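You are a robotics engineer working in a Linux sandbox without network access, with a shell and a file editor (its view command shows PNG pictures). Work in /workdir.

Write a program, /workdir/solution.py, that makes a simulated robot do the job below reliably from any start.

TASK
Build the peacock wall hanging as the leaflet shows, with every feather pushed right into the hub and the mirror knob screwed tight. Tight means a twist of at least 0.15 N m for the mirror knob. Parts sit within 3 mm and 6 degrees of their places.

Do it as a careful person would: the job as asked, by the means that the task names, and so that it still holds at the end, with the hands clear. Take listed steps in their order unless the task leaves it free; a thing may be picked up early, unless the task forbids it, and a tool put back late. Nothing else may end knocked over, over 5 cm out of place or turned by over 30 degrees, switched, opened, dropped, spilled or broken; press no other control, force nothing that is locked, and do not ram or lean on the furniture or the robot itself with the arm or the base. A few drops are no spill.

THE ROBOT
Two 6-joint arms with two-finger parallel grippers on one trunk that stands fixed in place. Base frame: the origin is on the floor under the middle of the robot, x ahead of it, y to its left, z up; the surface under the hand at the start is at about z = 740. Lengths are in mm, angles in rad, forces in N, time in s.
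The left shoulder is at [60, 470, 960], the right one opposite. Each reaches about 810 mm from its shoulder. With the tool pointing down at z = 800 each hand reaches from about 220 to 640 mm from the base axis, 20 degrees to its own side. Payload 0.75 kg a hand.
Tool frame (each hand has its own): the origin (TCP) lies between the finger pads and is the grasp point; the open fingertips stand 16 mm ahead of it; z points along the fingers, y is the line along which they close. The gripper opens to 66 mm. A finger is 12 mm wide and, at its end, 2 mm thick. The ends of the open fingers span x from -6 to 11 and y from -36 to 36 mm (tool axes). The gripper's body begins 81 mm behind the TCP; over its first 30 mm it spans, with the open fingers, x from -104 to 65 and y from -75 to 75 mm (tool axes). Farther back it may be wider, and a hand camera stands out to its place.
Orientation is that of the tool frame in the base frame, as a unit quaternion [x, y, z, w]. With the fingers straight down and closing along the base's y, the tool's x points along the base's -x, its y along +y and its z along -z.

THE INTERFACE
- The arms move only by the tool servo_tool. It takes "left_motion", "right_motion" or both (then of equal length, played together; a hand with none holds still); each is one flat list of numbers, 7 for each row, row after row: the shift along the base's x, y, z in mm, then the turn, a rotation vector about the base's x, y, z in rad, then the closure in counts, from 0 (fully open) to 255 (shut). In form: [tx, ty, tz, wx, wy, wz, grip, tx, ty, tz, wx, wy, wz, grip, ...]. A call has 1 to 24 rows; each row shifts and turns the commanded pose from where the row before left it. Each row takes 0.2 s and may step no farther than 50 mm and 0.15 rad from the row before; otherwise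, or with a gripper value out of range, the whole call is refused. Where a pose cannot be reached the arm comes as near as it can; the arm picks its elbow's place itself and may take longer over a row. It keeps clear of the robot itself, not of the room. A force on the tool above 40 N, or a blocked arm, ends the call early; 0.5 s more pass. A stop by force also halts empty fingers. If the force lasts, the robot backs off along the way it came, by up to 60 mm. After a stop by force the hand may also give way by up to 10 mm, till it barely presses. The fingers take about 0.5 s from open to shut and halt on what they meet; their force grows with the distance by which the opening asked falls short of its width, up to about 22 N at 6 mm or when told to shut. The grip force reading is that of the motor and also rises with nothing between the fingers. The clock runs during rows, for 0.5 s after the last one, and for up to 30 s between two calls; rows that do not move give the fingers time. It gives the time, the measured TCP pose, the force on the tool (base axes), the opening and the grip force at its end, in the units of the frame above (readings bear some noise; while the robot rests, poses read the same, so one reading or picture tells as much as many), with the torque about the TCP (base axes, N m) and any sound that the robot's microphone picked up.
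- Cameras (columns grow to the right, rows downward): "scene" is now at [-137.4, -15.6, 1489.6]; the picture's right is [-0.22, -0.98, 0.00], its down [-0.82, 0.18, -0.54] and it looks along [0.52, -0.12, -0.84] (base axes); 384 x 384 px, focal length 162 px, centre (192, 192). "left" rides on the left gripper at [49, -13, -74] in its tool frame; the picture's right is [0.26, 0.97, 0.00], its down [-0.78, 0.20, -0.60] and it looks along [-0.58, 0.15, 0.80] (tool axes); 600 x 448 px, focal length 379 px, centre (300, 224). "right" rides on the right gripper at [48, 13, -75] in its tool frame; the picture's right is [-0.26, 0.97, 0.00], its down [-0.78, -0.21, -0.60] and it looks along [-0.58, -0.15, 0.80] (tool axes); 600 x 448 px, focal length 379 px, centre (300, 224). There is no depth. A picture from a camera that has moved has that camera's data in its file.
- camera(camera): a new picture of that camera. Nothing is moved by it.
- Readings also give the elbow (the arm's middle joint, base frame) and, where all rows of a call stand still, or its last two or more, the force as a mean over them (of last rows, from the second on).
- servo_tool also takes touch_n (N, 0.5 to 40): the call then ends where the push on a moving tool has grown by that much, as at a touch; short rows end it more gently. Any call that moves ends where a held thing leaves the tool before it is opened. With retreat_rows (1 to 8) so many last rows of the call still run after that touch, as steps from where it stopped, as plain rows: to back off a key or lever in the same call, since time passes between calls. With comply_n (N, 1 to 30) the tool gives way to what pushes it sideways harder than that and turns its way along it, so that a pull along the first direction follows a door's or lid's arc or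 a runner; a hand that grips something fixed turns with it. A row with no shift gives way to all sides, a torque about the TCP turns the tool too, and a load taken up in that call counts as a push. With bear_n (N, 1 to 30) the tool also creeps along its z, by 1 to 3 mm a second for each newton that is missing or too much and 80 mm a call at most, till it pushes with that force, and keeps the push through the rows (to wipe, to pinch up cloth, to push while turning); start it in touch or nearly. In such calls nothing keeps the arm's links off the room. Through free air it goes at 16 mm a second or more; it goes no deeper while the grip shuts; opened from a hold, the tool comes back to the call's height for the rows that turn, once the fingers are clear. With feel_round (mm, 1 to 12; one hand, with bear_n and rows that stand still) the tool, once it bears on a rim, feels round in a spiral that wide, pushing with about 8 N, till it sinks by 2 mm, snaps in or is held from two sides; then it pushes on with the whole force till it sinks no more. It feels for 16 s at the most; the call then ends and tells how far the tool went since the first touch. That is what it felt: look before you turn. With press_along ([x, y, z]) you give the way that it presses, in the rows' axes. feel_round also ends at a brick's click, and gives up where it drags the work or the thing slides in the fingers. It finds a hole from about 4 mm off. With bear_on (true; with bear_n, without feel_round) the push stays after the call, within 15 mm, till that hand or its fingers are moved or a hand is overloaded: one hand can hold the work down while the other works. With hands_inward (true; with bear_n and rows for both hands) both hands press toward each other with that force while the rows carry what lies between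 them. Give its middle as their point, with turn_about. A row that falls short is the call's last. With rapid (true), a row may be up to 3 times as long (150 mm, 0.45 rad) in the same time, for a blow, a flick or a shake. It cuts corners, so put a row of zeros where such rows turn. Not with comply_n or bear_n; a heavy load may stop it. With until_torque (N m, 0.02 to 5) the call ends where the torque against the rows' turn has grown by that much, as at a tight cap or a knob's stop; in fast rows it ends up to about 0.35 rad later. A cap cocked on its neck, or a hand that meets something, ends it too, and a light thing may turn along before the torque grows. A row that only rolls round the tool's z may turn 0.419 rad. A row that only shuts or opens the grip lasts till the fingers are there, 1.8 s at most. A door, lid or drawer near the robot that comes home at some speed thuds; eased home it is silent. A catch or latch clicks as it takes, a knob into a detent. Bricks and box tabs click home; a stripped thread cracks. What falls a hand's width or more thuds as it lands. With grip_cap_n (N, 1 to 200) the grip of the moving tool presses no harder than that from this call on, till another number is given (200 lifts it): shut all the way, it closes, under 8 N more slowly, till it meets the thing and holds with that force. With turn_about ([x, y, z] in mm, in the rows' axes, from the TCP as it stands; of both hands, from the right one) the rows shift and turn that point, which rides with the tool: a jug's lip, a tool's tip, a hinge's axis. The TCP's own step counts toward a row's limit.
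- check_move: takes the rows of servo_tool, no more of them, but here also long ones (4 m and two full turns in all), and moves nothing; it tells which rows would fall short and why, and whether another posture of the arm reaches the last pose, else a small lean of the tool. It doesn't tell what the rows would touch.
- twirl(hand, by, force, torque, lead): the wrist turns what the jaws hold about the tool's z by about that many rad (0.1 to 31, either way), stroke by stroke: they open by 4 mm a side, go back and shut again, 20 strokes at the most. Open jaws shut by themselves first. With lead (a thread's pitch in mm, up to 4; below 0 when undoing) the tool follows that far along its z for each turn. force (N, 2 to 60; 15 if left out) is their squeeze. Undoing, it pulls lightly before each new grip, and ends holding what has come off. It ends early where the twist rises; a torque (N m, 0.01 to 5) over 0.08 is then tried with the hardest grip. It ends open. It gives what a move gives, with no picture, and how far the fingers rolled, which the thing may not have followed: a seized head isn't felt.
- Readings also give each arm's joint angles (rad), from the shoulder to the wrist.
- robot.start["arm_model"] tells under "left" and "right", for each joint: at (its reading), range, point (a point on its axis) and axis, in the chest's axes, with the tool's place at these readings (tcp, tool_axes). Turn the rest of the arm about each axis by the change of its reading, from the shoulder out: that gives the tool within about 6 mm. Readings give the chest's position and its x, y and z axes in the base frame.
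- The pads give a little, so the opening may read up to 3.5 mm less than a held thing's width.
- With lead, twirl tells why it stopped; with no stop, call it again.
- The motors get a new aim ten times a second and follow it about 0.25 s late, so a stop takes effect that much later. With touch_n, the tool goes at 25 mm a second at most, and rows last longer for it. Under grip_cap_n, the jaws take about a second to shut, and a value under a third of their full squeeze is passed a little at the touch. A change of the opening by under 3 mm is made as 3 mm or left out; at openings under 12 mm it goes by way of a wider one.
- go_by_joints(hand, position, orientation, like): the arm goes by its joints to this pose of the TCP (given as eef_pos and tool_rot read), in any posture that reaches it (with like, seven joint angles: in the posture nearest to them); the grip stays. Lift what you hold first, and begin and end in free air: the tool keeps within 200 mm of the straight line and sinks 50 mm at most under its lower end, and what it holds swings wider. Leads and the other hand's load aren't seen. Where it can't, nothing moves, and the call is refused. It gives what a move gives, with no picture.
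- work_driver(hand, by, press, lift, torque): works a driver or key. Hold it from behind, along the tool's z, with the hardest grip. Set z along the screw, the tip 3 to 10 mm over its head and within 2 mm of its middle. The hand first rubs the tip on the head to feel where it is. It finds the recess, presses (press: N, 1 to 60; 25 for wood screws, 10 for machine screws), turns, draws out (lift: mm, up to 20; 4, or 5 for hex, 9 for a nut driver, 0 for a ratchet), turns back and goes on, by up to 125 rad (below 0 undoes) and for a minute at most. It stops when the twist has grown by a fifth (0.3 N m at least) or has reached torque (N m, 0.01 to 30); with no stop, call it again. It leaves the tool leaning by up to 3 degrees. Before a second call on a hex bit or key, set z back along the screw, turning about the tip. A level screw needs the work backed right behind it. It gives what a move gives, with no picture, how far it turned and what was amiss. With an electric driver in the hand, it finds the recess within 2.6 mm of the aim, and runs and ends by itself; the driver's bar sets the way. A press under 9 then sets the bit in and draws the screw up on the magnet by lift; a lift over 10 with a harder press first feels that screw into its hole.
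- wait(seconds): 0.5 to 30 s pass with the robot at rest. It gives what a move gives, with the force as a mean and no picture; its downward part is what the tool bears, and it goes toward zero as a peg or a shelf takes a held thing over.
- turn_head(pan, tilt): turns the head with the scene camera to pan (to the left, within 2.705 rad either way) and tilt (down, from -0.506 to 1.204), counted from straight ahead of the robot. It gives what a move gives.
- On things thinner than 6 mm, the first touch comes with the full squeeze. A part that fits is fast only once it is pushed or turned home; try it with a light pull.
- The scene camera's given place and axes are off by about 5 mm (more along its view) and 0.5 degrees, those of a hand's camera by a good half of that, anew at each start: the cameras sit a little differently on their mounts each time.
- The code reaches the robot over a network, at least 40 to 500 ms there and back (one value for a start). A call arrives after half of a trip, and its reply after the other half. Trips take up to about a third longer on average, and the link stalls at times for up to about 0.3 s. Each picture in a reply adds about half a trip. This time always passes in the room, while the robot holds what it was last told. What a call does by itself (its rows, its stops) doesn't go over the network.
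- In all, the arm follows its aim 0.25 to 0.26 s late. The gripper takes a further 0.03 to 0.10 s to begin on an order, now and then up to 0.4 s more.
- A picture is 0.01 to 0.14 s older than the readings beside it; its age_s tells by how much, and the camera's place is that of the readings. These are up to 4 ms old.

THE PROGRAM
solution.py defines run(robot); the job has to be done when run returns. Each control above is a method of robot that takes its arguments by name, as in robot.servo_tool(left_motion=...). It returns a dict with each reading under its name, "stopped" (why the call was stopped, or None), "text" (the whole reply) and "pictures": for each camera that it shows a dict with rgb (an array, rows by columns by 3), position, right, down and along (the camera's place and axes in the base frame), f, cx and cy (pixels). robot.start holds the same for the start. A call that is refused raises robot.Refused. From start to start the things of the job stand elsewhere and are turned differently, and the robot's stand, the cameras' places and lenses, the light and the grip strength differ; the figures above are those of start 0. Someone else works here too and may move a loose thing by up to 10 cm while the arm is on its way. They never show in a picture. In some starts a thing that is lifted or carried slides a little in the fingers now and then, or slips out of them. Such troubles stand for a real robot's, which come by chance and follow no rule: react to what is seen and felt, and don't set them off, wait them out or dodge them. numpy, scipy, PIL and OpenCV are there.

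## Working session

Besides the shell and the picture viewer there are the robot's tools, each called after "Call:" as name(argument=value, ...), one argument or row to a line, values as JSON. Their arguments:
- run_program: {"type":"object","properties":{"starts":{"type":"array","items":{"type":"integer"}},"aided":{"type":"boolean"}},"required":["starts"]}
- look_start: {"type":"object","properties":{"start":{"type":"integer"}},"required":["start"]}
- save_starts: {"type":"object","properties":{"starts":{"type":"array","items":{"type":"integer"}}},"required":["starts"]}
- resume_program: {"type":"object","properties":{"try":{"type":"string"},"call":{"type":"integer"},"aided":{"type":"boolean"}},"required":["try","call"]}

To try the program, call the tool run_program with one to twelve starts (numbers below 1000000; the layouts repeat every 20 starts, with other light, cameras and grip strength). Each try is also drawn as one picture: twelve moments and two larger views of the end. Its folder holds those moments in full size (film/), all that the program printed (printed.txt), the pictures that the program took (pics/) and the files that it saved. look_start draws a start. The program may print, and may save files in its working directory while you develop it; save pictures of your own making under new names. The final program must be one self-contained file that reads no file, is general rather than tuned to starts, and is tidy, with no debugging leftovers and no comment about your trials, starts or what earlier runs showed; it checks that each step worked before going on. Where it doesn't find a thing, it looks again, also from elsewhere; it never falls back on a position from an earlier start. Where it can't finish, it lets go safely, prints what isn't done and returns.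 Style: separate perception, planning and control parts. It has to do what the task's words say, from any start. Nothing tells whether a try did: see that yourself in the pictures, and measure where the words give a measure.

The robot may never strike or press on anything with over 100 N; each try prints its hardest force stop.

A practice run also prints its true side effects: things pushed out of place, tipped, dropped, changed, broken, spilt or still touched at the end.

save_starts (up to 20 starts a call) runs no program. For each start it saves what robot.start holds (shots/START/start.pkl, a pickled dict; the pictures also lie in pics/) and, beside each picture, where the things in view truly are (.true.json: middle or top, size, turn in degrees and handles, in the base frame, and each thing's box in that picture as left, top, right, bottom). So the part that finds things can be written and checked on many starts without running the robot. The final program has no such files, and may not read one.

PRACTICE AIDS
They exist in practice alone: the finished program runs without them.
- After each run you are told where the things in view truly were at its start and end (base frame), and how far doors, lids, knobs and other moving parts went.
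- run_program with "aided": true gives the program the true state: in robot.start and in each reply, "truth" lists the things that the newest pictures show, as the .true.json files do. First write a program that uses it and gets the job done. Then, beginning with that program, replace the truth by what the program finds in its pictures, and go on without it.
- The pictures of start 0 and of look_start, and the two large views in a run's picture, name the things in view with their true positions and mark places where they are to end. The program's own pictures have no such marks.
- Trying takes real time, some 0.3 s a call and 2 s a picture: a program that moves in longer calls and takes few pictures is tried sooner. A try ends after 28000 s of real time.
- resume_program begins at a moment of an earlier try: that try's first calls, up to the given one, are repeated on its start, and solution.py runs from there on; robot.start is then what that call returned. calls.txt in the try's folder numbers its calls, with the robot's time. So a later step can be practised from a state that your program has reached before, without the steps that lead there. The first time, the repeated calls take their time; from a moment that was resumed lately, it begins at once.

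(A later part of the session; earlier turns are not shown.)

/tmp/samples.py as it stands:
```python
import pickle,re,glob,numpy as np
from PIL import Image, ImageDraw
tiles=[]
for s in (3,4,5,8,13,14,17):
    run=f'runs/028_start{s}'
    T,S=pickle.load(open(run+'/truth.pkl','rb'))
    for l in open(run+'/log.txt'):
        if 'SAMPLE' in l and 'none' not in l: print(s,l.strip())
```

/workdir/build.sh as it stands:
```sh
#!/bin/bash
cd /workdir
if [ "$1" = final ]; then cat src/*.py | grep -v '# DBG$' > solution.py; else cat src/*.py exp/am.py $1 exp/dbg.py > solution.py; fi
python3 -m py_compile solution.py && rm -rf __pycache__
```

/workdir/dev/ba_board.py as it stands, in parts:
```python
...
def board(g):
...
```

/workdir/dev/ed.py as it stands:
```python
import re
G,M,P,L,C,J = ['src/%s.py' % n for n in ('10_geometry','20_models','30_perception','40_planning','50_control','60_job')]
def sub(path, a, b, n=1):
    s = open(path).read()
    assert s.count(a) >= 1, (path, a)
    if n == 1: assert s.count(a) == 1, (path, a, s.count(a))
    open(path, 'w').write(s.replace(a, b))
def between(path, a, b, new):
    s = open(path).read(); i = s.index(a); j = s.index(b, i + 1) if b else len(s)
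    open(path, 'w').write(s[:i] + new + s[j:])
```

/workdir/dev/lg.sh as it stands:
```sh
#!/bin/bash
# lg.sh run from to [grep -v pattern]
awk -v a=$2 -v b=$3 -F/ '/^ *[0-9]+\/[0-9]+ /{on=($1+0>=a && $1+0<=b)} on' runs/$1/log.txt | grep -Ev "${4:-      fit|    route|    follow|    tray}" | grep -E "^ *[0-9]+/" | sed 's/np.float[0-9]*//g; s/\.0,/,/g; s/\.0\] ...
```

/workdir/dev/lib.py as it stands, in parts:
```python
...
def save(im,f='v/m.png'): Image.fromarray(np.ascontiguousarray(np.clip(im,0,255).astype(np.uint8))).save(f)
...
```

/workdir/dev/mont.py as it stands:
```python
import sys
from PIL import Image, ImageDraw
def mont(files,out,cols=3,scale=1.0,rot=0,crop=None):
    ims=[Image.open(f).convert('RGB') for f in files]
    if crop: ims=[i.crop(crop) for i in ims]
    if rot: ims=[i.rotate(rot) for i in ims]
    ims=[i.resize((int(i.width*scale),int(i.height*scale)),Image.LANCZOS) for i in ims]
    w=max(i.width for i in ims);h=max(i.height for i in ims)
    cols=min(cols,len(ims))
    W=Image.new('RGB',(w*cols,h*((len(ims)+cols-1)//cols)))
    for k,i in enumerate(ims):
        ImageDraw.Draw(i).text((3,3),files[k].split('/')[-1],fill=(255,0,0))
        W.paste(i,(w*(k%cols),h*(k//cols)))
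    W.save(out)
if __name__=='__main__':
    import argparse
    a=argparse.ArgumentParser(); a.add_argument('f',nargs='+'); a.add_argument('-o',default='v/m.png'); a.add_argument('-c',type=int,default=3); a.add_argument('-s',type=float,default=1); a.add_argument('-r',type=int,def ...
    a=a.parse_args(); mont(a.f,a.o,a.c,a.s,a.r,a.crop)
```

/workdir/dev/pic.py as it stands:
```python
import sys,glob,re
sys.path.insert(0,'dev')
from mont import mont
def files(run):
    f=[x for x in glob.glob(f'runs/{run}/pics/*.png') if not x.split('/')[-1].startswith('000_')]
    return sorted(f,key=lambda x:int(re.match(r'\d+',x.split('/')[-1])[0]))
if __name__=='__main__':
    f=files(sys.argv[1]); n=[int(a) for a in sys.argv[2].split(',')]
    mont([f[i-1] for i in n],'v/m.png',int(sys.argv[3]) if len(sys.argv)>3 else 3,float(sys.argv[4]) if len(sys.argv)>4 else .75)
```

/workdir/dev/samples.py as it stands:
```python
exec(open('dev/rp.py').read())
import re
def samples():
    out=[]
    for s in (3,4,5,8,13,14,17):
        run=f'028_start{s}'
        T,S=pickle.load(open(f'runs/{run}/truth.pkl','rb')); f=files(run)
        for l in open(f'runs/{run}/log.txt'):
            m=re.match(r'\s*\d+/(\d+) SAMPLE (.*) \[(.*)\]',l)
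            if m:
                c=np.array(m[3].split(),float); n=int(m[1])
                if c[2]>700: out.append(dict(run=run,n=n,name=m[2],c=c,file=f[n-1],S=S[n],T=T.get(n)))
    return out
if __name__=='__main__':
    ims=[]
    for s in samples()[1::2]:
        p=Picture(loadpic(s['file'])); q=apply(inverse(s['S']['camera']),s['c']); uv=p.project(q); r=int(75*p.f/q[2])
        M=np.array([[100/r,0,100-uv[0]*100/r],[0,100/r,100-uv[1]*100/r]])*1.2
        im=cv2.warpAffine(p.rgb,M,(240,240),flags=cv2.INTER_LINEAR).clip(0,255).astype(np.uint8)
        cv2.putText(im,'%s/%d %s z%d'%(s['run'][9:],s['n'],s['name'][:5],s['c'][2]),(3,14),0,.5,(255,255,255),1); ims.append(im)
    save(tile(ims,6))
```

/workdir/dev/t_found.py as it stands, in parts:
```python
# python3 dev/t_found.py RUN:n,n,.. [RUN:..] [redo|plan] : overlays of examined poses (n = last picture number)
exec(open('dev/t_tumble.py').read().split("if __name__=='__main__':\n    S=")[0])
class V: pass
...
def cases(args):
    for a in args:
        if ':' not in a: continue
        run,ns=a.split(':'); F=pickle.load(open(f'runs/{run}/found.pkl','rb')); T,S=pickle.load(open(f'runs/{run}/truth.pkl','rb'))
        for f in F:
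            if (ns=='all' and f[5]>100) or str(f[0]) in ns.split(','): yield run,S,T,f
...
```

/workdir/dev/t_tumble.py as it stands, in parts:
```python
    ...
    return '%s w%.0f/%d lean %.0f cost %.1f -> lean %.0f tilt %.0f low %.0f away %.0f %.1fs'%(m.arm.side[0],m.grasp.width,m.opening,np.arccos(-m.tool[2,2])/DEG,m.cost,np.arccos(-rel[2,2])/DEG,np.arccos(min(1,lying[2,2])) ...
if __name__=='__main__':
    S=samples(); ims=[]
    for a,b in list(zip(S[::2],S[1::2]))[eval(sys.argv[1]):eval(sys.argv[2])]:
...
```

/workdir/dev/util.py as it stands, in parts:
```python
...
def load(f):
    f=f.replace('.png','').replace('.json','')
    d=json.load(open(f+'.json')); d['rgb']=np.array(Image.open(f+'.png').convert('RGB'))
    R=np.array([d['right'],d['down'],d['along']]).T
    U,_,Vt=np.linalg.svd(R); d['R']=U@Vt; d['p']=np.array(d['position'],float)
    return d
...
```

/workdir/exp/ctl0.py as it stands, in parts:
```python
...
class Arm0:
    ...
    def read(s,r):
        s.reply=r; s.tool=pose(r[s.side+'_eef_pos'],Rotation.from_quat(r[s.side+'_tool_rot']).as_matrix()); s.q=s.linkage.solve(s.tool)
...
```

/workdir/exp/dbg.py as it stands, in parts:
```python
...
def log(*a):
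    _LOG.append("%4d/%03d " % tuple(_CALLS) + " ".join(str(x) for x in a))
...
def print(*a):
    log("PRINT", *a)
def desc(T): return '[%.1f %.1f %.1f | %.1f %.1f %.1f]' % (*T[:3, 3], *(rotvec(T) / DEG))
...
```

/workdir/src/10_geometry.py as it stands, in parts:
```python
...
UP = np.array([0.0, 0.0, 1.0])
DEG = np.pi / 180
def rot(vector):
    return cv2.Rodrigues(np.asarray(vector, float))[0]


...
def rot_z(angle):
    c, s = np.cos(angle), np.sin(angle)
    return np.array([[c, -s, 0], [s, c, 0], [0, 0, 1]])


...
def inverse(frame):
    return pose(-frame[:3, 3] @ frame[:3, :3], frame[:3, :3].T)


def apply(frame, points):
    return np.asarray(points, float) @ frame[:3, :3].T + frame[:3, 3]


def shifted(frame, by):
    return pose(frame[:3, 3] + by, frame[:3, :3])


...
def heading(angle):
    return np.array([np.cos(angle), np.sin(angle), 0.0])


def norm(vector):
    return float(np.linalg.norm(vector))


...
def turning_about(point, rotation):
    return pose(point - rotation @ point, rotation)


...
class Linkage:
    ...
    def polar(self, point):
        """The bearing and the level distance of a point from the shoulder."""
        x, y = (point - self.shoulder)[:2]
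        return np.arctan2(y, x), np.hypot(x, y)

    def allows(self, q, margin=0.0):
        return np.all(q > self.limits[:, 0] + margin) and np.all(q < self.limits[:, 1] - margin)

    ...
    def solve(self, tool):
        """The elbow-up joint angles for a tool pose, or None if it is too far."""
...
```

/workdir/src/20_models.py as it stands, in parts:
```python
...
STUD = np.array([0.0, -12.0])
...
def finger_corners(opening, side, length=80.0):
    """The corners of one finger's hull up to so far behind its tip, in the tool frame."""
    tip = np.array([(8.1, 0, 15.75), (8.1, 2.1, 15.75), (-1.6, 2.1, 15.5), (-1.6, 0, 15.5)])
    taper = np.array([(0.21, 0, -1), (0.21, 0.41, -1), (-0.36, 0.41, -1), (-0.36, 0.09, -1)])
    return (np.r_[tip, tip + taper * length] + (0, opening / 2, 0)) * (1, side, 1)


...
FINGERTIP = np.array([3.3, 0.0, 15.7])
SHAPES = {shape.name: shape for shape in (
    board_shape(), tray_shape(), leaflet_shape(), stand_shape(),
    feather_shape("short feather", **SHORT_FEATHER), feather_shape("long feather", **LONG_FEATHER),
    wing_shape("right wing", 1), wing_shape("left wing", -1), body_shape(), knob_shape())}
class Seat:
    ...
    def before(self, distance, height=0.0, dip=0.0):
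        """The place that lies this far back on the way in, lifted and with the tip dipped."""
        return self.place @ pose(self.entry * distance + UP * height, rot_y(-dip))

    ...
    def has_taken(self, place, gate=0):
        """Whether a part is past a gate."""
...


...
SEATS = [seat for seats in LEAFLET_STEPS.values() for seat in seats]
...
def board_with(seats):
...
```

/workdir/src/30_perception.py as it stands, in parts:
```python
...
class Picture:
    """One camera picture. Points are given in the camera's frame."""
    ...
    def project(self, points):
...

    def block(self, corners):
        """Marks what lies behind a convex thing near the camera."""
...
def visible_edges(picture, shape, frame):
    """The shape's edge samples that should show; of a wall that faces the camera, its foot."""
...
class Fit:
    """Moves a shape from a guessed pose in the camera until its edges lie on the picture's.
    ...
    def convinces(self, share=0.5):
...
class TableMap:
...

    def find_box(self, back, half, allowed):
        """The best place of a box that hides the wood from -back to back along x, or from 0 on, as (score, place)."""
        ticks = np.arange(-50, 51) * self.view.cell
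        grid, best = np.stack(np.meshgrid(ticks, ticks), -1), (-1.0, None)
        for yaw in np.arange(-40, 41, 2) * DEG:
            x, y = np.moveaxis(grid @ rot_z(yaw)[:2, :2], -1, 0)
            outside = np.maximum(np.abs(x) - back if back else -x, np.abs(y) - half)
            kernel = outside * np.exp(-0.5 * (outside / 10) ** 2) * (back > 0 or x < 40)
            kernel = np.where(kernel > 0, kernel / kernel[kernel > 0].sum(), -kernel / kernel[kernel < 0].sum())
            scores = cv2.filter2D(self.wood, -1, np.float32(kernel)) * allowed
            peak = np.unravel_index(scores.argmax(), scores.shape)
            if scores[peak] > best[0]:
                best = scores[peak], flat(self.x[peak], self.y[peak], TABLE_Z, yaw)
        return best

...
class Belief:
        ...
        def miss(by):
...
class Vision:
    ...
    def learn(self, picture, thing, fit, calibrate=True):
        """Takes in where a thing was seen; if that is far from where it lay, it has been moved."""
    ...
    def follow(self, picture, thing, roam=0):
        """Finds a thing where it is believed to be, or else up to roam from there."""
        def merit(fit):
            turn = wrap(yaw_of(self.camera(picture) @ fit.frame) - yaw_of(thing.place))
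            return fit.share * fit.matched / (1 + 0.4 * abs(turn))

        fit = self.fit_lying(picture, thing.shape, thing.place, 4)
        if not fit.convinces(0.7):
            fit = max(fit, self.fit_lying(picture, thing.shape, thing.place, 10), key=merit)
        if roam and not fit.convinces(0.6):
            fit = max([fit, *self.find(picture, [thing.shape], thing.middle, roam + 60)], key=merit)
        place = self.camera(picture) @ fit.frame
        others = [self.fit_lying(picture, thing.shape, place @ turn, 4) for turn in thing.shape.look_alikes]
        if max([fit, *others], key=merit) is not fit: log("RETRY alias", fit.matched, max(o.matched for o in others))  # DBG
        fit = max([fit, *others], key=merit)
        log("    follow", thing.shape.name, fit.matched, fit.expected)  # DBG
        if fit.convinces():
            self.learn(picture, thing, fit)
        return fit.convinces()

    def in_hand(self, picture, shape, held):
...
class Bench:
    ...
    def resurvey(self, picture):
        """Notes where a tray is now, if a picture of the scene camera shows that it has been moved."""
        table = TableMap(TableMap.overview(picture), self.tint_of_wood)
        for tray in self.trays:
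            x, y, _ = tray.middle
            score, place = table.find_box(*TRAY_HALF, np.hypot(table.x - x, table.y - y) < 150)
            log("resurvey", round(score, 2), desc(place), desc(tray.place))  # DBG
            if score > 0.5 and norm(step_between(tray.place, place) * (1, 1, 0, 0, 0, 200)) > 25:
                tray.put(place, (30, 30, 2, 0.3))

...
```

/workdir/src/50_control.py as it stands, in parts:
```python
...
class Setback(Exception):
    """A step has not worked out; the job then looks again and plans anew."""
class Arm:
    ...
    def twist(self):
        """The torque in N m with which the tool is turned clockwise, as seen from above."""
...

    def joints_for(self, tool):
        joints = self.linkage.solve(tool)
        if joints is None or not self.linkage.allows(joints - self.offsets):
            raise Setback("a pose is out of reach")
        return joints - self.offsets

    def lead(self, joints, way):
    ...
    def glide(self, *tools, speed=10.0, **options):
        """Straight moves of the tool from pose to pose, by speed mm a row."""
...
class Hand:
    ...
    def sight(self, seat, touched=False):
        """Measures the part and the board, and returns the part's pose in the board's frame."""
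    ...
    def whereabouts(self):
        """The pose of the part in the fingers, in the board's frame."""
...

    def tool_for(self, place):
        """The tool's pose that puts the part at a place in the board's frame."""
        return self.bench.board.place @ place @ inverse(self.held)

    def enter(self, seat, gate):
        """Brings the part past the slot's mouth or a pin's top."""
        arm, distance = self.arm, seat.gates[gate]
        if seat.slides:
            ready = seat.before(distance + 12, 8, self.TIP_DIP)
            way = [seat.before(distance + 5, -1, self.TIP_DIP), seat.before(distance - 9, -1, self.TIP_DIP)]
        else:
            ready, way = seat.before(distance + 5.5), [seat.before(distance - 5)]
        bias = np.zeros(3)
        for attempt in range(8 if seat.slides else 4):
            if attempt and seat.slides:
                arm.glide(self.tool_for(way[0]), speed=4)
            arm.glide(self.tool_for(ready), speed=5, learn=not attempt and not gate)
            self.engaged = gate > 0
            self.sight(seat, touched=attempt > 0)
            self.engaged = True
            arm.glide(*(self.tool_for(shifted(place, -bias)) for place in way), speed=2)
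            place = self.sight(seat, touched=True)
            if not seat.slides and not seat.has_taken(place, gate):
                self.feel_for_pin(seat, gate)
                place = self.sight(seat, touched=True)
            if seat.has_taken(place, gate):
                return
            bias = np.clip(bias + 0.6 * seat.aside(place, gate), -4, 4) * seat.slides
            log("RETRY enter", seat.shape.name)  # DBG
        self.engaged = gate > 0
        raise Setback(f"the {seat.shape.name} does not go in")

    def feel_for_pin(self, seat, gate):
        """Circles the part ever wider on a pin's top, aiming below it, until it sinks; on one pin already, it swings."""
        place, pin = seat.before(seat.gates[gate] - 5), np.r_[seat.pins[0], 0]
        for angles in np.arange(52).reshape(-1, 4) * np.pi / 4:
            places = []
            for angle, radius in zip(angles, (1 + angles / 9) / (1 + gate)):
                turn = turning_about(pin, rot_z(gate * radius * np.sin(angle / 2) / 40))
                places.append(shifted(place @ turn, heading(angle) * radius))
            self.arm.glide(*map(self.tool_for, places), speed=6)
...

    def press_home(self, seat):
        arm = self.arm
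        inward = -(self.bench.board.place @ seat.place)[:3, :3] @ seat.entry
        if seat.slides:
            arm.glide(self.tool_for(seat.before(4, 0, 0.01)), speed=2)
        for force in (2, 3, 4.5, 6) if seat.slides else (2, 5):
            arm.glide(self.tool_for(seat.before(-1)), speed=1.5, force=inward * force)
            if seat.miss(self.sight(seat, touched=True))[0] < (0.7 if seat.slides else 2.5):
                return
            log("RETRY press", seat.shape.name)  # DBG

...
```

```bash
cd /workdir && sed -n '1,/^class TopView/p' src/30_perception.py; for s in 0 2 4 5 7 8 11 15 17 19; do echo "$s: $(grep -h 'follow board' runs/033_start$s/log.txt | awk '$5>60 && $4/$5<0.56{printf "%s:%d/%d ", $1,$4,$5}' | cut -c1-250)"; done
```

```text
# ======================================================================================
# Perception
# ======================================================================================

COLOUR_WEIGHTS = np.eye(3) - 0.85 / 3


class Picture:
    """One camera picture. Points are given in the camera's frame."""

    def __init__(self, data):
        self.rgb = np.asarray(data["rgb"], np.float32)
        self.f, self.centre = data["f"], np.array([data["cx"], data["cy"]])
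        axes = nearest_rotation(np.array([data["right"], data["down"], data["along"]]).T)
        self.read_pose = pose(data["position"], axes)
        self.blocked = np.zeros(self.rgb.shape[:2], np.uint8)
        self.solids = []

    def project(self, points):
        return self.centre + self.f * points[..., :2] / np.maximum(points[..., 2:], 1.0)

    def block(self, corners):
        """Marks what lies behind a convex thing near the camera."""
        hull = cv2.convexHull(np.round(self.project(corners)).astype(np.int32))
        cv2.fillConvexPoly(self.blocked, hull, 1)
        cv2.polylines(self.blocked, [hull], True, 1, 13)

    def shows(self, points, solids=()):
        """Which points are in the picture and hidden by nothing that is known."""
        pixels, size = self.project(points), np.array(self.blocked.shape[::-1])
        seen = (points[:, 2] > 15) & np.all((pixels > 4) & (pixels < size - 4), 1)
        seen[seen] = self.blocked[tuple(pixels[seen].astype(int).T[::-1])] == 0
        for prism, frame in [*self.solids, *solids]:
            back = inverse(frame)
            eye, rays = back[:3, 3], points[seen] @ back[:3, :3].T
            levels = np.linspace(prism.bottom, prism.top, 2 + int((prism.top - prism.bottom) / 5))
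            shares = (levels[:, None] - eye[2]) / np.where(np.abs(rays[:, 2]) < 1e-6, 1e-6, rays[:, 2])
            before = (1 - shares) * np.linalg.norm(rays, axis=1)
            near = prism.distance(eye + shares[..., None] * rays) < np.minimum(0.1 * before - 0.4, 1.2)
            seen[seen] = ~np.any(near & (shares > 0) & (before > 1), 0)
        return seen

    def seek_edges(self, pixels, normals, contrast, width, reach):
        """Looks along normals for steps or lines of given colours: their offsets and strengths."""
        half, rows = 12, np.arange(len(pixels))
        offsets = np.arange(-int(2 * reach) - half, int(2 * reach) + half + 1) * 0.5
        profile = 0
        for aside in (-0.8, 0, 0.8):
            at = pixels[:, None] - 0.5 + offsets[:, None] * normals[:, None] + aside * normals[:, None, ::-1] * (-1, 1)
            at = at.astype(np.float32)
            profile = profile + cv2.remap(self.rgb, at[..., 0], at[..., 1], cv2.INTER_LINEAR,
                                          borderMode=cv2.BORDER_REPLICATE) / 3
        taps = np.arange(-half, half + 1) * 0.5
        sigma = np.clip(width / 2, 1.1, 2.2)[:, None]
        bell = np.exp(-0.5 * (taps / sigma) ** 2)
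        kernel = np.where(width[:, None] > 0, 1 - (taps / sigma) ** 2, taps) * bell
        kernel -= bell * kernel.sum(1, keepdims=True) / bell.sum(1, keepdims=True)
        kernel /= np.maximum(kernel, 0).sum(1, keepdims=True)
        windows = np.lib.stride_tricks.sliding_window_view
        plain, ratio = (np.einsum("ntck,nk->ntc", windows(values, len(taps), 1), kernel)
                        for values in (profile, np.log(profile + 12)))
        weights = contrast @ COLOUR_WEIGHTS
        power = (weights * contrast).sum(1, keepdims=True)
        strength = np.einsum("ntc,nc->nt", ratio, weights / power)
        likeness = strength * np.sqrt(power / (((ratio @ COLOUR_WEIGHTS) * ratio).sum(2) + 1e-9))
        offsets = offsets[half:-half]
        merit = np.minimum(strength, 1) * np.clip(likeness, 0, 1) ** 2 * np.exp(-0.6 * (offsets / reach) ** 2)
        merit[:, [0, -1]] = 0
        merit[:, 1:-1] *= (strength[:, 1:-1] >= strength[:, :-2]) & (strength[:, 1:-1] > strength[:, 2:])
        peak = merit.argmax(1)
        merit = merit[rows, peak]
        level = windows(profile, 9, 1)[rows, peak + half - 4].mean(-1) + 12
        slope = np.einsum("ntc,nc->nt", plain, weights / level)
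        for _ in range(4):
            peak = np.clip(peak, 1, len(offsets) - 2)
            a, b, c = slope[rows, peak - 1], slope[rows, peak], slope[rows, peak + 1]
            fine = offsets[peak] + 0.5 * np.clip(0.5 * (a - c) / np.minimum(a - 2 * b + c, -1e-9), -1, 1)
            peak = peak + (c > b) - ((a > b) & (c <= b))
        return fine, merit


def visible_edges(picture, shape, frame):
    """The shape's edge samples that should show; of a wall that faces the camera, its foot."""
    edges = shape.edges.copy()
    outward = np.cross(edges["tangent"], UP)
    facing = ((inverse(frame)[:3, 3] - edges["point"]) * outward).sum(1) > 0
    edges["point"][facing, 2] -= edges["wall"][facing]
    edges = edges[np.isfinite(edges["point"][:, 2])]
    return edges[picture.shows(apply(frame, edges["point"]), [(prism, frame @ at) for prism, at in shape.solids])]


class Fit:
    """Moves a shape from a guessed pose in the camera until its edges lie on the picture's.

    doubt tells how far the guess may be off: shifts along and turns about the shape's axes.
    """
    PIXEL_NOISE = 1.5

    def __init__(self, picture, shape, guess, doubt, reaches=(12, 8, 5, 3, 2.5)):
        self.shape, self.guess, self.prior = shape, guess, np.diag(np.array(doubt, float) ** -2)
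        self.twist, self.information = np.zeros(6), np.zeros((6, 6))
        self.expected = self.matched = 0
        for reach in reaches:
            self.refine(picture, reach)
        self.frame = self.twisted(self.twist)
        self.share = self.matched / max(self.expected, 1)

    def convinces(self, share=0.5):
        return self.share > share and self.matched >= 25

    def twisted(self, twist):
        return self.guess @ pose(twist[:3]) @ turning_about(self.shape.middle, rot(twist[3:]))

    def twist_to(self, frame):
        change = inverse(self.guess) @ frame
        return np.r_[apply(change, self.shape.middle) - self.shape.middle, rotvec(change)]

    def refine(self, picture, reach):
        frame = self.twisted(self.twist)
        edges = visible_edges(picture, self.shape, frame)
        self.expected, self.matched = len(edges), 0
        if len(edges) < 8:
            return
        points = edges["point"]
        pixels, ahead, aside = (picture.project(apply(frame, points + 0.1 * way))
                                for way in (0, edges["tangent"], np.cross(edges["tangent"], UP)))
        normals = (ahead - pixels)[:, ::-1] * (-1, 1)
        normals /= np.linalg.norm(normals, axis=1, keepdims=True) + 1e-12
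        width = np.abs(((aside - pixels) * normals).sum(1)) * 10 * edges["width"]
        offsets, merit = picture.seek_edges(pixels, normals, edges["contrast"], width, reach)
        found = merit > 0.2
        points, normals, targets = points[found], normals[found], (pixels + offsets[:, None] * normals)[found]

        def misses(twist):
            return ((picture.project(apply(self.twisted(twist), points)) - targets) * normals).sum(1)

        miss, slopes = misses(self.twist), derivative(misses, self.twist)
        for scale in reach * np.array([0.5, 0.35, 0.25, 0.2, 0.17, 0.17]):
            weighted = slopes.T / (1 + (miss / scale) ** 2) / self.PIXEL_NOISE ** 2
            self.information = weighted @ slopes
            self.twist -= np.linalg.solve(self.information + self.prior, weighted @ miss + self.prior @ self.twist)
            miss = misses(self.twist)
        self.matched = int((np.abs(miss) < 1.0).sum())


def tint(rgb):
    """Two channels of colour that do not depend on brightness."""
    logs = np.log(np.asarray(rgb, np.float32) + 12)
    return np.moveaxis(logs @ np.float32([[0.71, 0.41], [-0.71, 0.41], [0, -0.82]]), -1, 0)


@cache
def template(shape, cell):
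    """The shape from above, round its middle, and how much each cell counts."""
    radius = int((np.linalg.norm(shape.outline - shape.middle[:2], axis=1).max() + 8) / cell)
    size = 2 * radius + 1
    rgb = np.full((4 * size, 4 * size, 3), COLOURS[shape.ground], np.uint8)
    inside = np.zeros(rgb.shape[:2], np.uint8)
    for colour, outline in shape.patches:
        corners = np.round(((outline - shape.middle)[:, :2] * 4 / cell + 2 * size - 0.5) * 16).astype(np.int32)
        cv2.fillPoly(rgb, [corners], COLOURS[colour], shift=4)
        cv2.fillPoly(inside, [corners], 1, shift=4)
    weight = np.float32(cv2.distanceTransform(1 - inside, cv2.DIST_L2, 5) < 4 * 7 / cell)
    rgb, weight = (cv2.resize(image, (size, size), interpolation=cv2.INTER_AREA)
                   for image in (cv2.GaussianBlur(rgb, (0, 0), 5 / cell), weight))
    return np.dstack([weight, *(weight * tint(rgb)), weight * (tint(rgb) ** 2).sum(0)])


class TopView:
0: 575/185:314/609 583/189:302/610 
2: 564/182:86/212 565/183:91/213 570/184:314/570 618/199:329/599 
4: 
5: 
7: 402/125:9/70 
8: 558/160:51/101 597/173:206/414 
11: 
15: 527/168:320/608 543/173:305/565 551/177:315/566 
17: 465/153:56/102 543/181:321/593 551/185:317/594 
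19: 
```

```bash
cd /workdir && cat > /tmp/t.py <<'E'
exec(open('dev/t_tumble.py').read().split("if __name__=='__main__':\n    S=")[0])
import glob, json
from PIL import Image
ims=[]
for run,n in [('033_start2',182),('033_start0',189),('033_start7',125),('035_start19',34)]:
    T,S=pickle.load(open(f'runs/{run}/truth.pkl','rb')); s=S[n]
    fs=sorted(f for f in glob.glob(f'runs/{run}/pics/*.json') if 'true' not in f and not f.split('/')[-1].startswith('000'))
    f=[f for f in fs if int(f.split('/')[-1].split('_')[0])==s['call']+(0)] or fs[n-1:n]
    d=json.load(open(f[0])); d['rgb']=np.array(Image.open(f[0].replace('.json','.png')).convert('RGB')); p=Picture(d)
    for side in (1,-1): p.block(apply(inverse(s['mount']),finger_corners(s['opening'],side)))
    if s['load']: p.solids=[(pr,inverse(s['mount'])@s['held']@at) for pr,at in SHAPES[s['load']].solids]
    sh=board_with(tuple(SEATS[i] for i in s['filled'])); g=inverse(s['camera'])@s['board']
    fit=Fit(p,sh,g,(4,4,5,.01,.01,.1)); e=visible_edges(p,sh,fit.frame); px=p.project(apply(fit.frame,e['point']))
    print(run,n,f[0],fit.matched,fit.expected,fit.twist.round(2))
    im=d['rgb'].copy()
    for x,y in px: cv2.circle(im,(int(x),int(y)),1,(255,0,255),-1)
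    ims.append(im)
Image.fromarray(np.vstack([np.hstack(ims[:2]),np.hstack(ims[2:])])).save('v/m.png')
E
python3 /tmp/t.py
```

```text
033_start2 182 runs/033_start2/pics/616_left.json 83 207 [-0.26  0.77  0.28  0.    0.    0.  ]
033_start0 189 runs/033_start0/pics/638_right.json 301 610 [ 0.49 -0.23 -0.18  0.    0.01  0.  ]
033_start7 125 runs/033_start7/pics/453_left.json 7 71 [-1.44  2.2  -1.04 -0.   -0.    0.01]
035_start19 34 runs/035_start19/pics/1272_left.json 92 194 [-0.05 -0.21  0.04  0.   -0.    0.  ]
```

View /workdir/v/m.png

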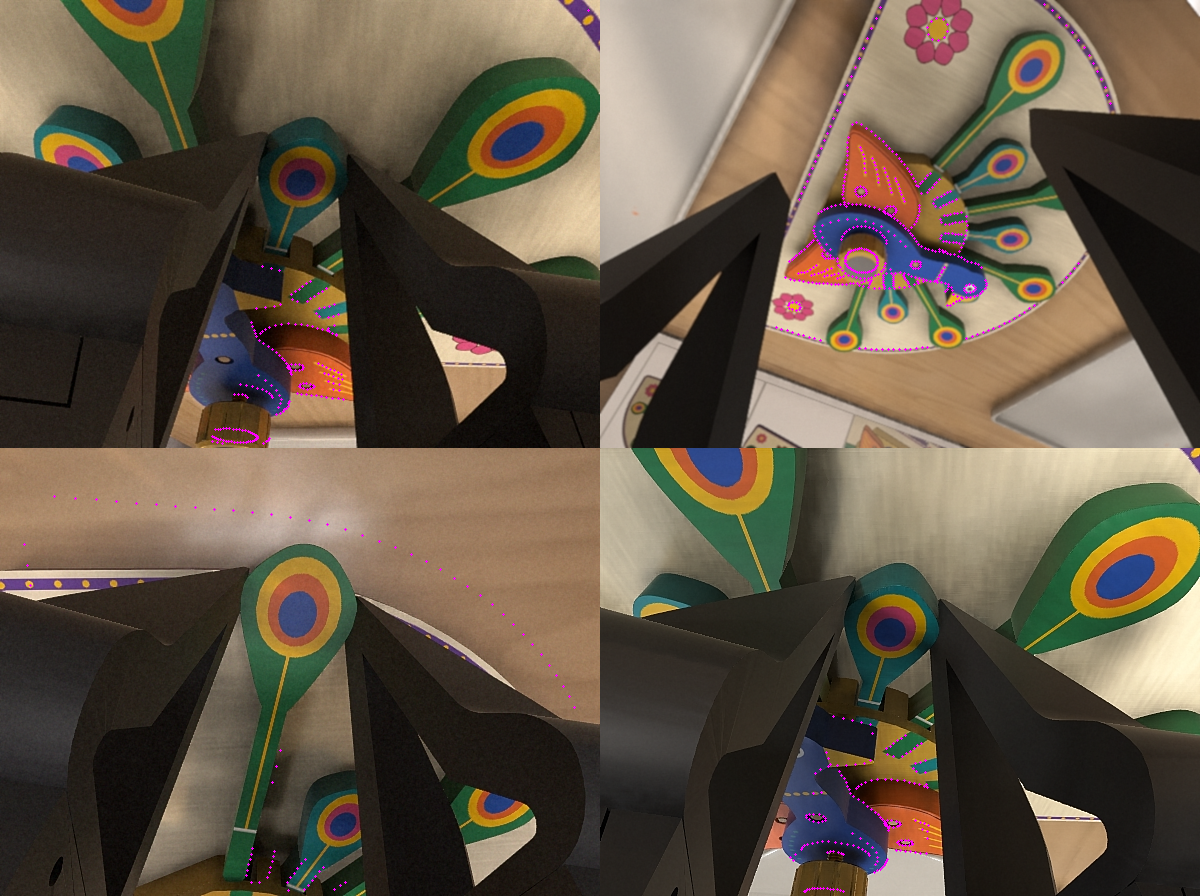

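```bash
cd /workdir && X="      fit|    route|    follow|    tray|check|in hand|review|carry"; echo "== 17"; dev/lg.sh 033_start17 95 147 "$X" 105; echo "== 8"; dev/lg.sh 033_start8 385 460 "$X|feel [1-5]" 105
```

```text
== 17
 95/031 MOVE right shortF [332.9 -283.6 745.0 | 0.0 0.0 -0] w24 lean(0 -0) cost 0.0 seat 1 
 97/032 observe [('shortF', [364, -284, 755], 0), ('shortF', [364, -227, 755], 0), ('shortF', [364, -171,
 101/033 down [0.7 -0.2 -0.1 | -0.1 -0.1 0.2] 42
 102/033 grip 22.7 24
 107/035 sight [31.3 0.9 29.1 | 0.1 -0.1 -0.4] board moved [-0.1 -0.3 0.0 | 0.0 0.0 0.1]
 109/036 sight [31.2 -1.5 5.3 | -0.6 -2.4 -0.1] board moved [0.2 -0.2 -0.0 | 0.0 0.0 0]
 111/037 sight [18.5 0.7 0.0 | 0.2 -3.0 -0.8] board moved [-0.5 0.4 -0.0 | 0.0 0.0 -0]
 111/037 RETRY enter shortF
 114/038 sight [32.2 2.1 12.0 | 0.7 -3.7 0.3] board moved [-0.1 0.1 0.0 | 0.0 0.0 0.1]
 116/039 sight [19.1 0.6 1.6 | 0.7 -2.7 -0.7] board moved [0.2 0.2 0.0 | 0.0 0.0 -0]
 116/039 RETRY enter shortF
 119/040 sight [31.0 -1.6 4.2 | -0.3 -2.5 0.2] board moved [0.1 -0.5 0.0 | 0.0 0.0 -0.1]
 121/041 sight [18.0 -0.7 -0.4 | 0.3 -3.1 -0.4] board moved [0.0 0.1 0.0 | 0.0 0.0 0.1]
 121/041 RETRY enter shortF
 124/042 sight [32.0 -0.5 9.2 | 0.4 -3.3 0.7] board moved [-0.3 0.1 -0.0 | 0.0 0.0 -0]
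 126/043 sight [17.9 -0.3 -0.1 | 0.2 -2.2 -0.5] board moved [0.2 -0.1 0.0 | 0.0 0.0 0.1]
 126/043 RETRY enter shortF
 129/044 sight [32.0 1.2 8.0 | 0.2 -4.0 0.3] board moved [0.2 0.1 0.0 | 0.0 0.0 -0]
 131/045 sight [17.9 -0.1 -0.1 | 0.2 -2.5 -0.6] board moved [-1.2 0.0 0.0 | 0.0 0.0 -0.1]
 131/045 RETRY enter shortF
 134/046 sight [31.0 1.7 9.1 | 0.4 -4.0 1.3] board moved [-0.9 0.6 -0.1 | 0.0 0.0 -0.9]
 136/047 sight [20.2 -0.2 0.5 | 0.4 -1.8 -0.6] board moved [-0.3 0.4 -0.0 | 0.0 0.0 0.1]
 136/047 RETRY enter shortF
 139/048 sight [30.8 -0.5 6.7 | -0.1 -3.8 0.5] board moved [-0.0 -0.0 -0.0 | 0.0 0.0 0.1]
 141/049 sight [20.6 -0.1 2.4 | 0.5 -0.3 -0.4] board moved [-0.1 0.4 -0.0 | 0.0 0.0 -0]
 141/049 RETRY enter shortF
 144/050 sight [31.0 1.3 9.7 | 0.1 -2.1 0.1] board moved [0.3 -0.3 -0.0 | 0.0 0.0 -0.2]
 146/051 sight [20.1 -1.6 1.1 | 0.4 -1.5 -0.3] board moved [-0.4 0.4 0.0 | 0.0 0.0 0.3]
 146/051 RETRY enter shortF
 146/051 PRINT Setback: the shortF does not go in
== 8
 385/122 sight [2.5 0.3 40.0 | 1.2 0.7 0.1] board moved [1.1 0.8 0.0 | 0.0 0.0 -0]
 387/123 sight [1.6 0.4 11.3 | 1.0 -0.5 0.7] board moved [0.2 0.2 0.0 | 0.0 0.0 -0.1]
 389/124 sight [0.4 -1.5 9.4 | -0.3 -0.3 0.3] board moved [0.1 0.3 -0.0 | 0.0 0.0 -0.1]
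 403/125 sight [-0.2 -1.4 9.4 | -0.3 -0.7 1.3] board moved [0.9 0.5 -0.0 | 0.0 0.0 0]
 403/125 RETRY enter left wing
 405/126 sight [-1.3 0.5 14.5 | 0.4 -0.5 0.1] board moved [-0.8 0.4 0.0 | 0.0 0.0 0.3]
 407/127 sight [-0.2 -1.7 9.8 | 0.4 -0.1 0.3] board moved [0.5 -0.1 -0.0 | 0.0 0.0 -0.3]
 421/128 sight [0.9 -0.9 9.8 | 0.6 -0.9 0.6] board moved [0.7 1.1 0.0 | 0.0 0.0 0.3]
 421/128 RETRY enter left wing
 423/129 sight [0.8 -0.4 14.1 | 0.2 -0.5 -0.3] board moved [-0.4 0.0 0.0 | 0.0 0.0 0.3]
 425/130 sight [0.4 -1.1 9.9 | 0.5 -0.6 0.1] board moved [0.6 0.1 0.0 | 0.0 0.0 -0.2]
 439/131 sight [0.6 -0.8 9.6 | 0.7 -0.6 -0.5] board moved [0.1 0.5 0.0 | 0.0 0.0 1.1]
 439/131 RETRY enter left wing
 441/132 sight [-0.1 0.3 14.6 | -0.7 0.2 0.1] board moved [-0.3 0.4 0.0 | 0.0 0.0 -0.1]
 443/133 sight [0.2 -0.9 9.5 | 0.7 0.1 0.1] board moved [0.3 -0.0 -0.0 | 0.0 0.0 0.1]
 457/134 sight [1.2 -0.1 10.3 | 0.6 -0.6 0.1] board moved [2.0 2.3 0.0 | 0.0 0.0 0.4]
 457/134 RETRY enter left wing
 457/134 PRINT Setback: the left wing does not go in
```

```bash
cd /workdir && X="      fit|    route|    follow|    tray|check|review|carry"; dev/lg.sh 033_start8 376 404 "$X" 125;  dev/lg.sh 033_start8 458 500 "$X|in hand" 105; echo; for s in 0 2 4 5 7 8 11 15 17 19; do echo "$s: $(grep -E 'MOVE|feel' runs/033_start$s/log.txt | awk '/MOVE/{if(n) printf "%s:%d ", name, n; n=0; name=$4 $5} /feel/{n++} END{if(n) printf "%s:%d", name, n}' | sed 's/\[[-0-9.]*//g')"; done
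```

```text
 379/120 down [0.1 0.3 -0.5 | 0.2 0.1 0.3] 58
 380/120 grip 38.9 40
 382/121 in hand 92 101 [0.6 -0.5 0.8 | -1.1 0.5 0.1] 38.9
 385/122 in hand 58 101 [-0.0 0.1 -0.3 | -1.2 -0.3 -0.3] 38.9
 385/122 sight [2.5 0.3 40.0 | 1.2 0.7 0.1] board moved [1.1 0.8 0.0 | 0.0 0.0 -0]
 387/123 in hand 56 102 [0.1 0.2 0.5 | 0.0 -0.6 -0.3] 38.9
 387/123 sight [1.6 0.4 11.3 | 1.0 -0.5 0.7] board moved [0.2 0.2 0.0 | 0.0 0.0 -0.1]
 389/124 in hand 64 101 [0.0 -0.1 -0.4 | 0.2 -0.4 0.2] 38.9
 389/124 sight [0.4 -1.5 9.4 | -0.3 -0.3 0.3] board moved [0.1 0.3 -0.0 | 0.0 0.0 -0.1]
 390/124 feel 1.3 [-1.1 -1.7 9.0 | -0.7 0.2 0.2]
 391/124 feel 1.6 [-0.9 -1.9 8.8 | -0.3 0.4 0.1]
 392/124 feel 2.0 [0.4 -2.2 9.5 | -0.7 0.3 0.2]
 393/124 feel 2.3 [-0.6 -1.9 9.3 | -0.3 0.4 0.1]
 394/124 feel 2.7 [-0.3 -1.7 9.2 | -0.3 -0.1 0.4]
 395/124 feel 3.0 [-0.6 -2.5 9.0 | -0.8 0.4 -0.3]
 396/124 feel 3.4 [0.0 -2.1 8.9 | -0.4 0.2 0.4]
 397/124 feel 3.7 [-1.3 -2.4 9.4 | -0.5 0.5 -0.2]
 398/124 feel 4.1 [-0.4 -2.0 9.0 | -0.4 0.1 0.3]
 399/124 feel 4.4 [-1.1 -2.8 8.8 | -0.6 0.4 -0.3]
 400/124 feel 4.8 [-0.1 -1.9 8.9 | -0.7 0.3 0.3]
 401/124 feel 5.1 [-1.2 -3.0 9.4 | -0.4 0.6 -0.2]
 402/124 feel 5.5 [-1.2 -2.2 8.6 | -0.4 0.2 0.5]
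 403/125 in hand 65 101 [-0.4 0.2 -0.7 | 0.9 -0.7 -0.4] 38.9
 403/125 sight [-0.2 -1.4 9.4 | -0.3 -0.7 1.3] board moved [0.9 0.5 -0.0 | 0.0 0.0 0]
 403/125 RETRY enter left wing
 464/136 release [511.6 -60.8 740.7 | 0.0 0.5 -150] [0.4 -0.4 0.3 | 0.3 0.1 -0]
 467/136 MOVE right right wing [548.8 -191.4 744.3 | 0.0 0.0 -89.6] w40 lean(-0 -0) cost 4.4 [308.8 -120.
 469/137 observe [('right wing', [532, -222, 754], -90)]
 473/138 down [0.2 0.5 -0.9 | 0.1 0.3 -0.1] 58
 474/138 grip 38.9 40
 481/140 release [308.2 -120.5 740.5 | 0.2 0.0 149.9] [-0.5 0.0 0.1 | 0.0 0.1 -0.1]
 484/140 MOVE left right wing [308.2 -120.5 740.0 | 0.0 0.0 149.9] w40 lean(-6 8) cost 0.4 seat 9 
 487/141 observe [('right wing', [289, -93, 749], 150)]
 491/142 down [0.8 0.8 -1.2 | 0.1 0.0 -0.2] 58
 492/142 grip 38.9 40
 499/144 sight [0.1 -1.4 43.3 | -0.3 0.5 -0.3] board moved [-0.1 -0.1 0.0 | 0.0 0.0 0.1]

0: 
2: leftwing:2 rightwing:3 knob:1 
4: rightwing:4 
5: body:2 
7: rightwing:19 body:1 
8: leftwing:52 rightwing:7 
11: leftwing:2 body:2 
15: rightwing:5 body:1 
17: 
19: body:1 
```

```bash
cd /workdir && cat > /tmp/e.py <<'E'
exec(open('dev/ed.py').read())
between(C, '''    def tool_for(self, place):''', '''    def press_home(self, seat):''', '''    def tool_for(self, place):
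        """The tool's pose that puts the part at a place in the board's frame; it leans if the wrist needs that."""
        tool = self.bench.board.place @ place @ inverse(self.held)
        axis = np.cross(UP, heading(self.arm.linkage.polar(tool[:3, 3])[0]))
        leaning = (turning_about(apply(tool, FINGERTIP), rot(axis * lean * side)) @ tool
                   for lean, side in product((0, 0.02, 0.04, 0.07, 0.11, 0.16), (-1, 1)))
        return next(filter(self.arm.reaches, leaning), tool)

    def enter(self, seat, gate):
        """Brings the part past the slot's mouth or a pin's top."""
        arm, distance = self.arm, seat.gates[gate]
        if seat.slides:
            ready = seat.before(distance + 12, 8, self.TIP_DIP)
            way = [seat.before(distance + 5, -1, self.TIP_DIP), seat.before(distance - 9, -1, self.TIP_DIP)]
        else:
            ready, way = seat.before(distance + 5.5), [seat.before(distance - 5)]
        bias = np.zeros(3)
        for attempt in range(8 if seat.slides else 5):
            if attempt and seat.slides:
                arm.glide(self.tool_for(way[0]), speed=4)
            arm.glide(self.tool_for(ready), speed=5, learn=not attempt and not gate)
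            self.engaged = gate > 0
            self.sight(seat, touched=attempt > 0)
            self.engaged = True
            arm.glide(*(self.tool_for(shifted(place, -bias)) for place in way), speed=2)
            place = self.sight(seat, touched=True)
            aside = seat.aside(place, gate) * (gate == 0)
            if not seat.has_taken(place, gate) and (not seat.slides or seat.miss(place)[0] < distance - 0.7):
                self.feel_way_in(seat, gate, way[-1], aside)
                place = self.sight(seat, touched=True)
            if seat.has_taken(place, gate):
                return
            bias = np.clip(bias + 0.6 * aside, -4, 4)
            log("RETRY enter", seat.shape.name)  # DBG
        self.engaged = gate > 0
        raise Setback(f"the {seat.shape.name} does not go in")

    def feel_way_in(self, seat, gate, place, aside):
        """Aims at a place past the gate in ever wider circles until the part is in; on one pin already, it swings."""
        for angles in np.arange(16 if seat.slides else 44).reshape(-1, 4) * np.pi / 4:
            places = []
            for angle, radius in zip(angles, (1 + angles / 9) / (1 + gate)):
                turn = turning_about(np.r_[STUD, 0], rot_z(gate * radius * np.sin(angle / 2) / 40))
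                places.append(shifted(place @ turn, (heading(angle) - 0.6 * aside / max(norm(aside), 1)) * radius))
            self.arm.glide(*map(self.tool_for, places), speed=6)
            log("    feel %.1f" % radius, desc(inverse(seat.place) @ self.whereabouts()))  # DBG
            if seat.has_taken(self.whereabouts(), gate):
                return

''')
sub(C, '''    def joints_for(self, tool):
        joints = self.linkage.solve(tool)
        if joints is None or not self.linkage.allows(joints - self.offsets):
            raise Setback("a pose is out of reach")
        return joints - self.offsets
''', '''    def reaches(self, tool, margin=0.006):
        joints = self.linkage.solve(tool)
        return joints is not None and self.linkage.allows(joints - self.offsets, margin)

    def joints_for(self, tool):
        if not self.reaches(tool, 0.0):
            raise Setback("a pose is out of reach")
        return self.linkage.solve(tool) - self.offsets
''')
sub(P, '''        if fit.convinces():
            self.learn(picture, thing, fit)
        return fit.convinces()
''', '''        seen = fit.convinces(0.5 if fit.matched < 75 else 0.36)
        if seen:
            self.learn(picture, thing, fit)
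        return seen
''')
sub(P, 'def find_box(self, back, half, allowed):', 'def find_box(self, back, half, allowed, turn=40):')
sub(P, 'np.arange(-40, 41, 2) * DEG', 'np.arange(-turn, turn + 1, 2) * DEG')
sub(P, 'np.hypot(table.x - x, table.y - y) < 150)', 'np.hypot(table.x - x, table.y - y) < 150, 90)')
sub(P, '(1, 1, 0, 0, 0, 200)) > 25', '(1, 1, 0, 0, 0, 200)) > 30')
E
python3 /tmp/e.py && ./build.sh; sed -n '/^class Linkage/,$p' src/10_geometry.py; cat > /tmp/t.py <<'E'
import pickle,numpy as np,glob
for r in sorted(glob.glob('runs/033_start*')):
    T,S=pickle.load(open(r+'/truth.pkl','rb')); out=[]
    for n in (20,45,80,120):
        s=S.get(n)
        if not s: continue
        tr={t['name']:t for m in range(n-12,n+12) for t in T.get(m,[]) if 'tray' in t['name'] or 'board' in t['name']}
        row=[]
        for name,p in zip(('long feather tray','peacock piece tray'),s['trays']):
            if name in tr: row.append('%d,%d'%tuple(np.round(p[:2,3]-tr[name]['centre'][:2])))
        out.append('/'.join(row))
    print(r[9:],' | '.join(out))
E
python3 /tmp/t.py
```

```text
class Linkage:
    """Kinematics of one arm: waist, shoulder, elbow and a spherical wrist."""

    def __init__(self, start, side):
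        model = start["arm_model"][side]
        points, at = joints_of(model["point"]), joints_of(model["at"])
        self.sense = np.sign(model["axis"][0][2])
        self.limits = joints_of(model["range"])
        self.shoulder = np.asarray(start["chest position"]) + points[1]
        self.upper = (points[2] - points[1]) @ rot_z(self.sense * at[0]) @ rot_y(at[1]) * [1, 0, 1]
        self.forearm = norm(points[4] - points[2])
        self.hand = norm(model["tcp"] - points[4])

    def polar(self, point):
        """The bearing and the level distance of a point from the shoulder."""
        x, y = (point - self.shoulder)[:2]
        return np.arctan2(y, x), np.hypot(x, y)

    def allows(self, q, margin=0.0):
        return np.all(q > self.limits[:, 0] + margin) and np.all(q < self.limits[:, 1] - margin)

    def chain(self, q):
        """The tool's pose, and the places and axes of the joints."""
        waist = rot_z(self.sense * q[0])
        elbow = self.shoulder + waist @ rot_y(q[1]) @ self.upper
        forearm = waist @ rot_y(q[1] + q[2])
        wrist = elbow + forearm[:, 2] * self.forearm
        rolled = forearm @ rot_z(self.sense * q[3])
        tool = rolled @ rot_y(q[4]) @ rot_z(self.sense * q[5])
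        places = np.array([self.shoulder, self.shoulder, elbow, wrist, wrist, wrist])
        axes = np.array([UP * self.sense, waist[:, 1], waist[:, 1], forearm[:, 2] * self.sense,
                         rolled[:, 1], tool[:, 2] * self.sense])
        return pose(wrist + tool[:, 2] * self.hand, tool), places, axes

    def forward(self, q):
        return self.chain(q)[0]

    def jacobian(self, q):
        tool, places, axes = self.chain(q)
        return np.vstack([np.cross(axes, tool[:3, 3] - places).T, axes.T])

    def solve(self, tool):
        """The elbow-up joint angles for a tool pose, or None if it is too far."""
        x, y, z = tool[:3, 3] - tool[:3, 2] * self.hand - self.shoulder
        a, b, crank = norm(self.upper), self.forearm, np.arctan2(self.upper[0], self.upper[2])
        cosine = (x * x + y * y + z * z - a * a - b * b) / (2 * a * b)
        if abs(cosine) > 1:
            return None
        bend, bearing = np.arccos(cosine), np.arctan2(y, x)
        lift = np.arctan2(np.hypot(x, y), z) - np.arctan2(b * np.sin(bend), a + b * cosine)
        m = (rot_z(bearing) @ rot_y(lift + bend)).T @ tool[:3, :3]
        return np.array([self.sense * bearing, lift - crank, bend + crank,
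                         self.sense * np.arctan2(m[1, 2], m[0, 2]), np.arccos(np.clip(m[2, 2], -1, 1)),
                         self.sense * np.arctan2(m[2, 1], -m[2, 0])])


start0 7,1/2,-4 | 7,1/7,-1 | 7,0/7,-1 | 4,0/5,-6
start11 -6,19/-5,5 | -6,19/-7,4 | -12,2/-10,2 | -15,1/-8,4
start15 -2,6/3,5 | -2,6/3,3 | -1,5/4,2 | -3,5/3,4
start17 10,6/1,-4 | 10,6/0,-3 | 10,6/-1,-4 | 8,-3/-1,-4
start19 4,13/3,3 | 4,13/3,3 | 3,18/2,2 | 3,18/2,2
start2 -3,1/4,3 | -3,1/4,2 | -4,5/4,3 | -3,5/10,-6
start4 4,1/-1,-9 | 4,1/-1,1 | 3,3/-2,-8 | 0,0/-2,-6
start5 2,10/2,-1 | 2,10/-2,-1 | 2,-1/-2,-5 | 1,1/-2,-5
start7 5,1/0,-6 | 5,1/-3,-5 | 0,-6/-2,-7 | -3,-8/-2,-7
start8 11,-11/4,-8 | 11,-11/2,-9 | 11,-9/2,-9 | 11,-9/4,-10
```

```bash
cd /workdir && for s in 11 19 8; do grep -E "survey|    tray" runs/033_start$s/log.txt | sed 's/np.float[0-9]*//g' | head -7 | cut -c1-190; done; python3 dev/pic.py 033_start11 7,8 2 1.0
```

```text
   8/003 survey 0.7230200171470642 480.0 30.0 265.0 [((0.9005826), '[460.0 365.0 740.0 | 0.0 0.0 -10.0]'), ((0.9207416), '[445.0 -300.0 740.0 | 0.0 0.0 0.0]'), ((0.9245707), '[685.0 -20.0 74
  16/007     tray 172 182 [445.3 370.0 737.3 | 0.0 0.0 -8.9]
  18/008     tray 86 89 [444.4 369.6 737.9 | 0.0 0.0 -8.9]
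  27/012     tray 129 159 [445.3 -296.5 741.6 | 0.0 0.0 0.1]
  29/013     tray 87 89 [444.4 -296.9 741.4 | 0.0 0.0 0.2]
  31/014     tray 108 147 [445.6 -295.1 741.4 | 0.0 0.0 0.2]
  33/015     tray 38 39 [448.1 376.8 738.0 | 0.0 0.0 -7.5]
   8/003 survey 0.7269490361213684 490.0 -15.0 355.0 [((0.9546047), '[470.0 315.0 740.0 | 0.0 0.0 4.0]'), ((0.89779794), '[475.0 -355.0 740.0 | 0.0 0.0 4.0]'), ((0.94754875), '[670.0 -30.0 7
  16/007     tray 149 153 [489.9 330.7 738.7 | 0.0 0.0 4.5]
  18/008     tray 86 88 [486.6 331.4 738.3 | 0.0 0.0 4.6]
  27/012     tray 141 187 [489.1 -356.3 740.0 | 0.0 0.0 3.6]
  29/013     tray 87 89 [487.4 -356.5 739.9 | 0.0 0.0 3.7]
  31/014     tray 102 118 [488.5 -356.2 739.7 | 0.0 0.0 3.5]
  34/015     tray 0 32 [486.6 331.4 738.3 | 0.0 0.0 4.6]
   8/003 survey 0.7168166041374207 445.0 40.0 200.0 [((0.8676808), '[450.0 370.0 740.0 | 0.0 0.0 -10.0]'), ((0.9259555), '[425.0 -265.0 740.0 | 0.0 0.0 0.0]'), ((0.90691614), '[695.0 30.0 74
  16/007     tray 155 189 [455.4 350.9 741.3 | 0.0 0.0 -9.3]
  18/008     tray 89 91 [454.1 350.5 741.3 | 0.0 0.0 -9.4]
  27/012     tray 122 157 [431.8 -270.2 738.0 | 0.0 0.0 0.1]
  29/013     tray 92 94 [432.6 -268.8 738.6 | 0.0 0.0 -0.0]
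  60/020     tray 40 44 [430.1 -269.4 738.6 | 0.0 0.0 0.1]
  84/028     tray 40 44 [428.2 -270.0 738.6 | 0.0 0.0 -0.1]
```

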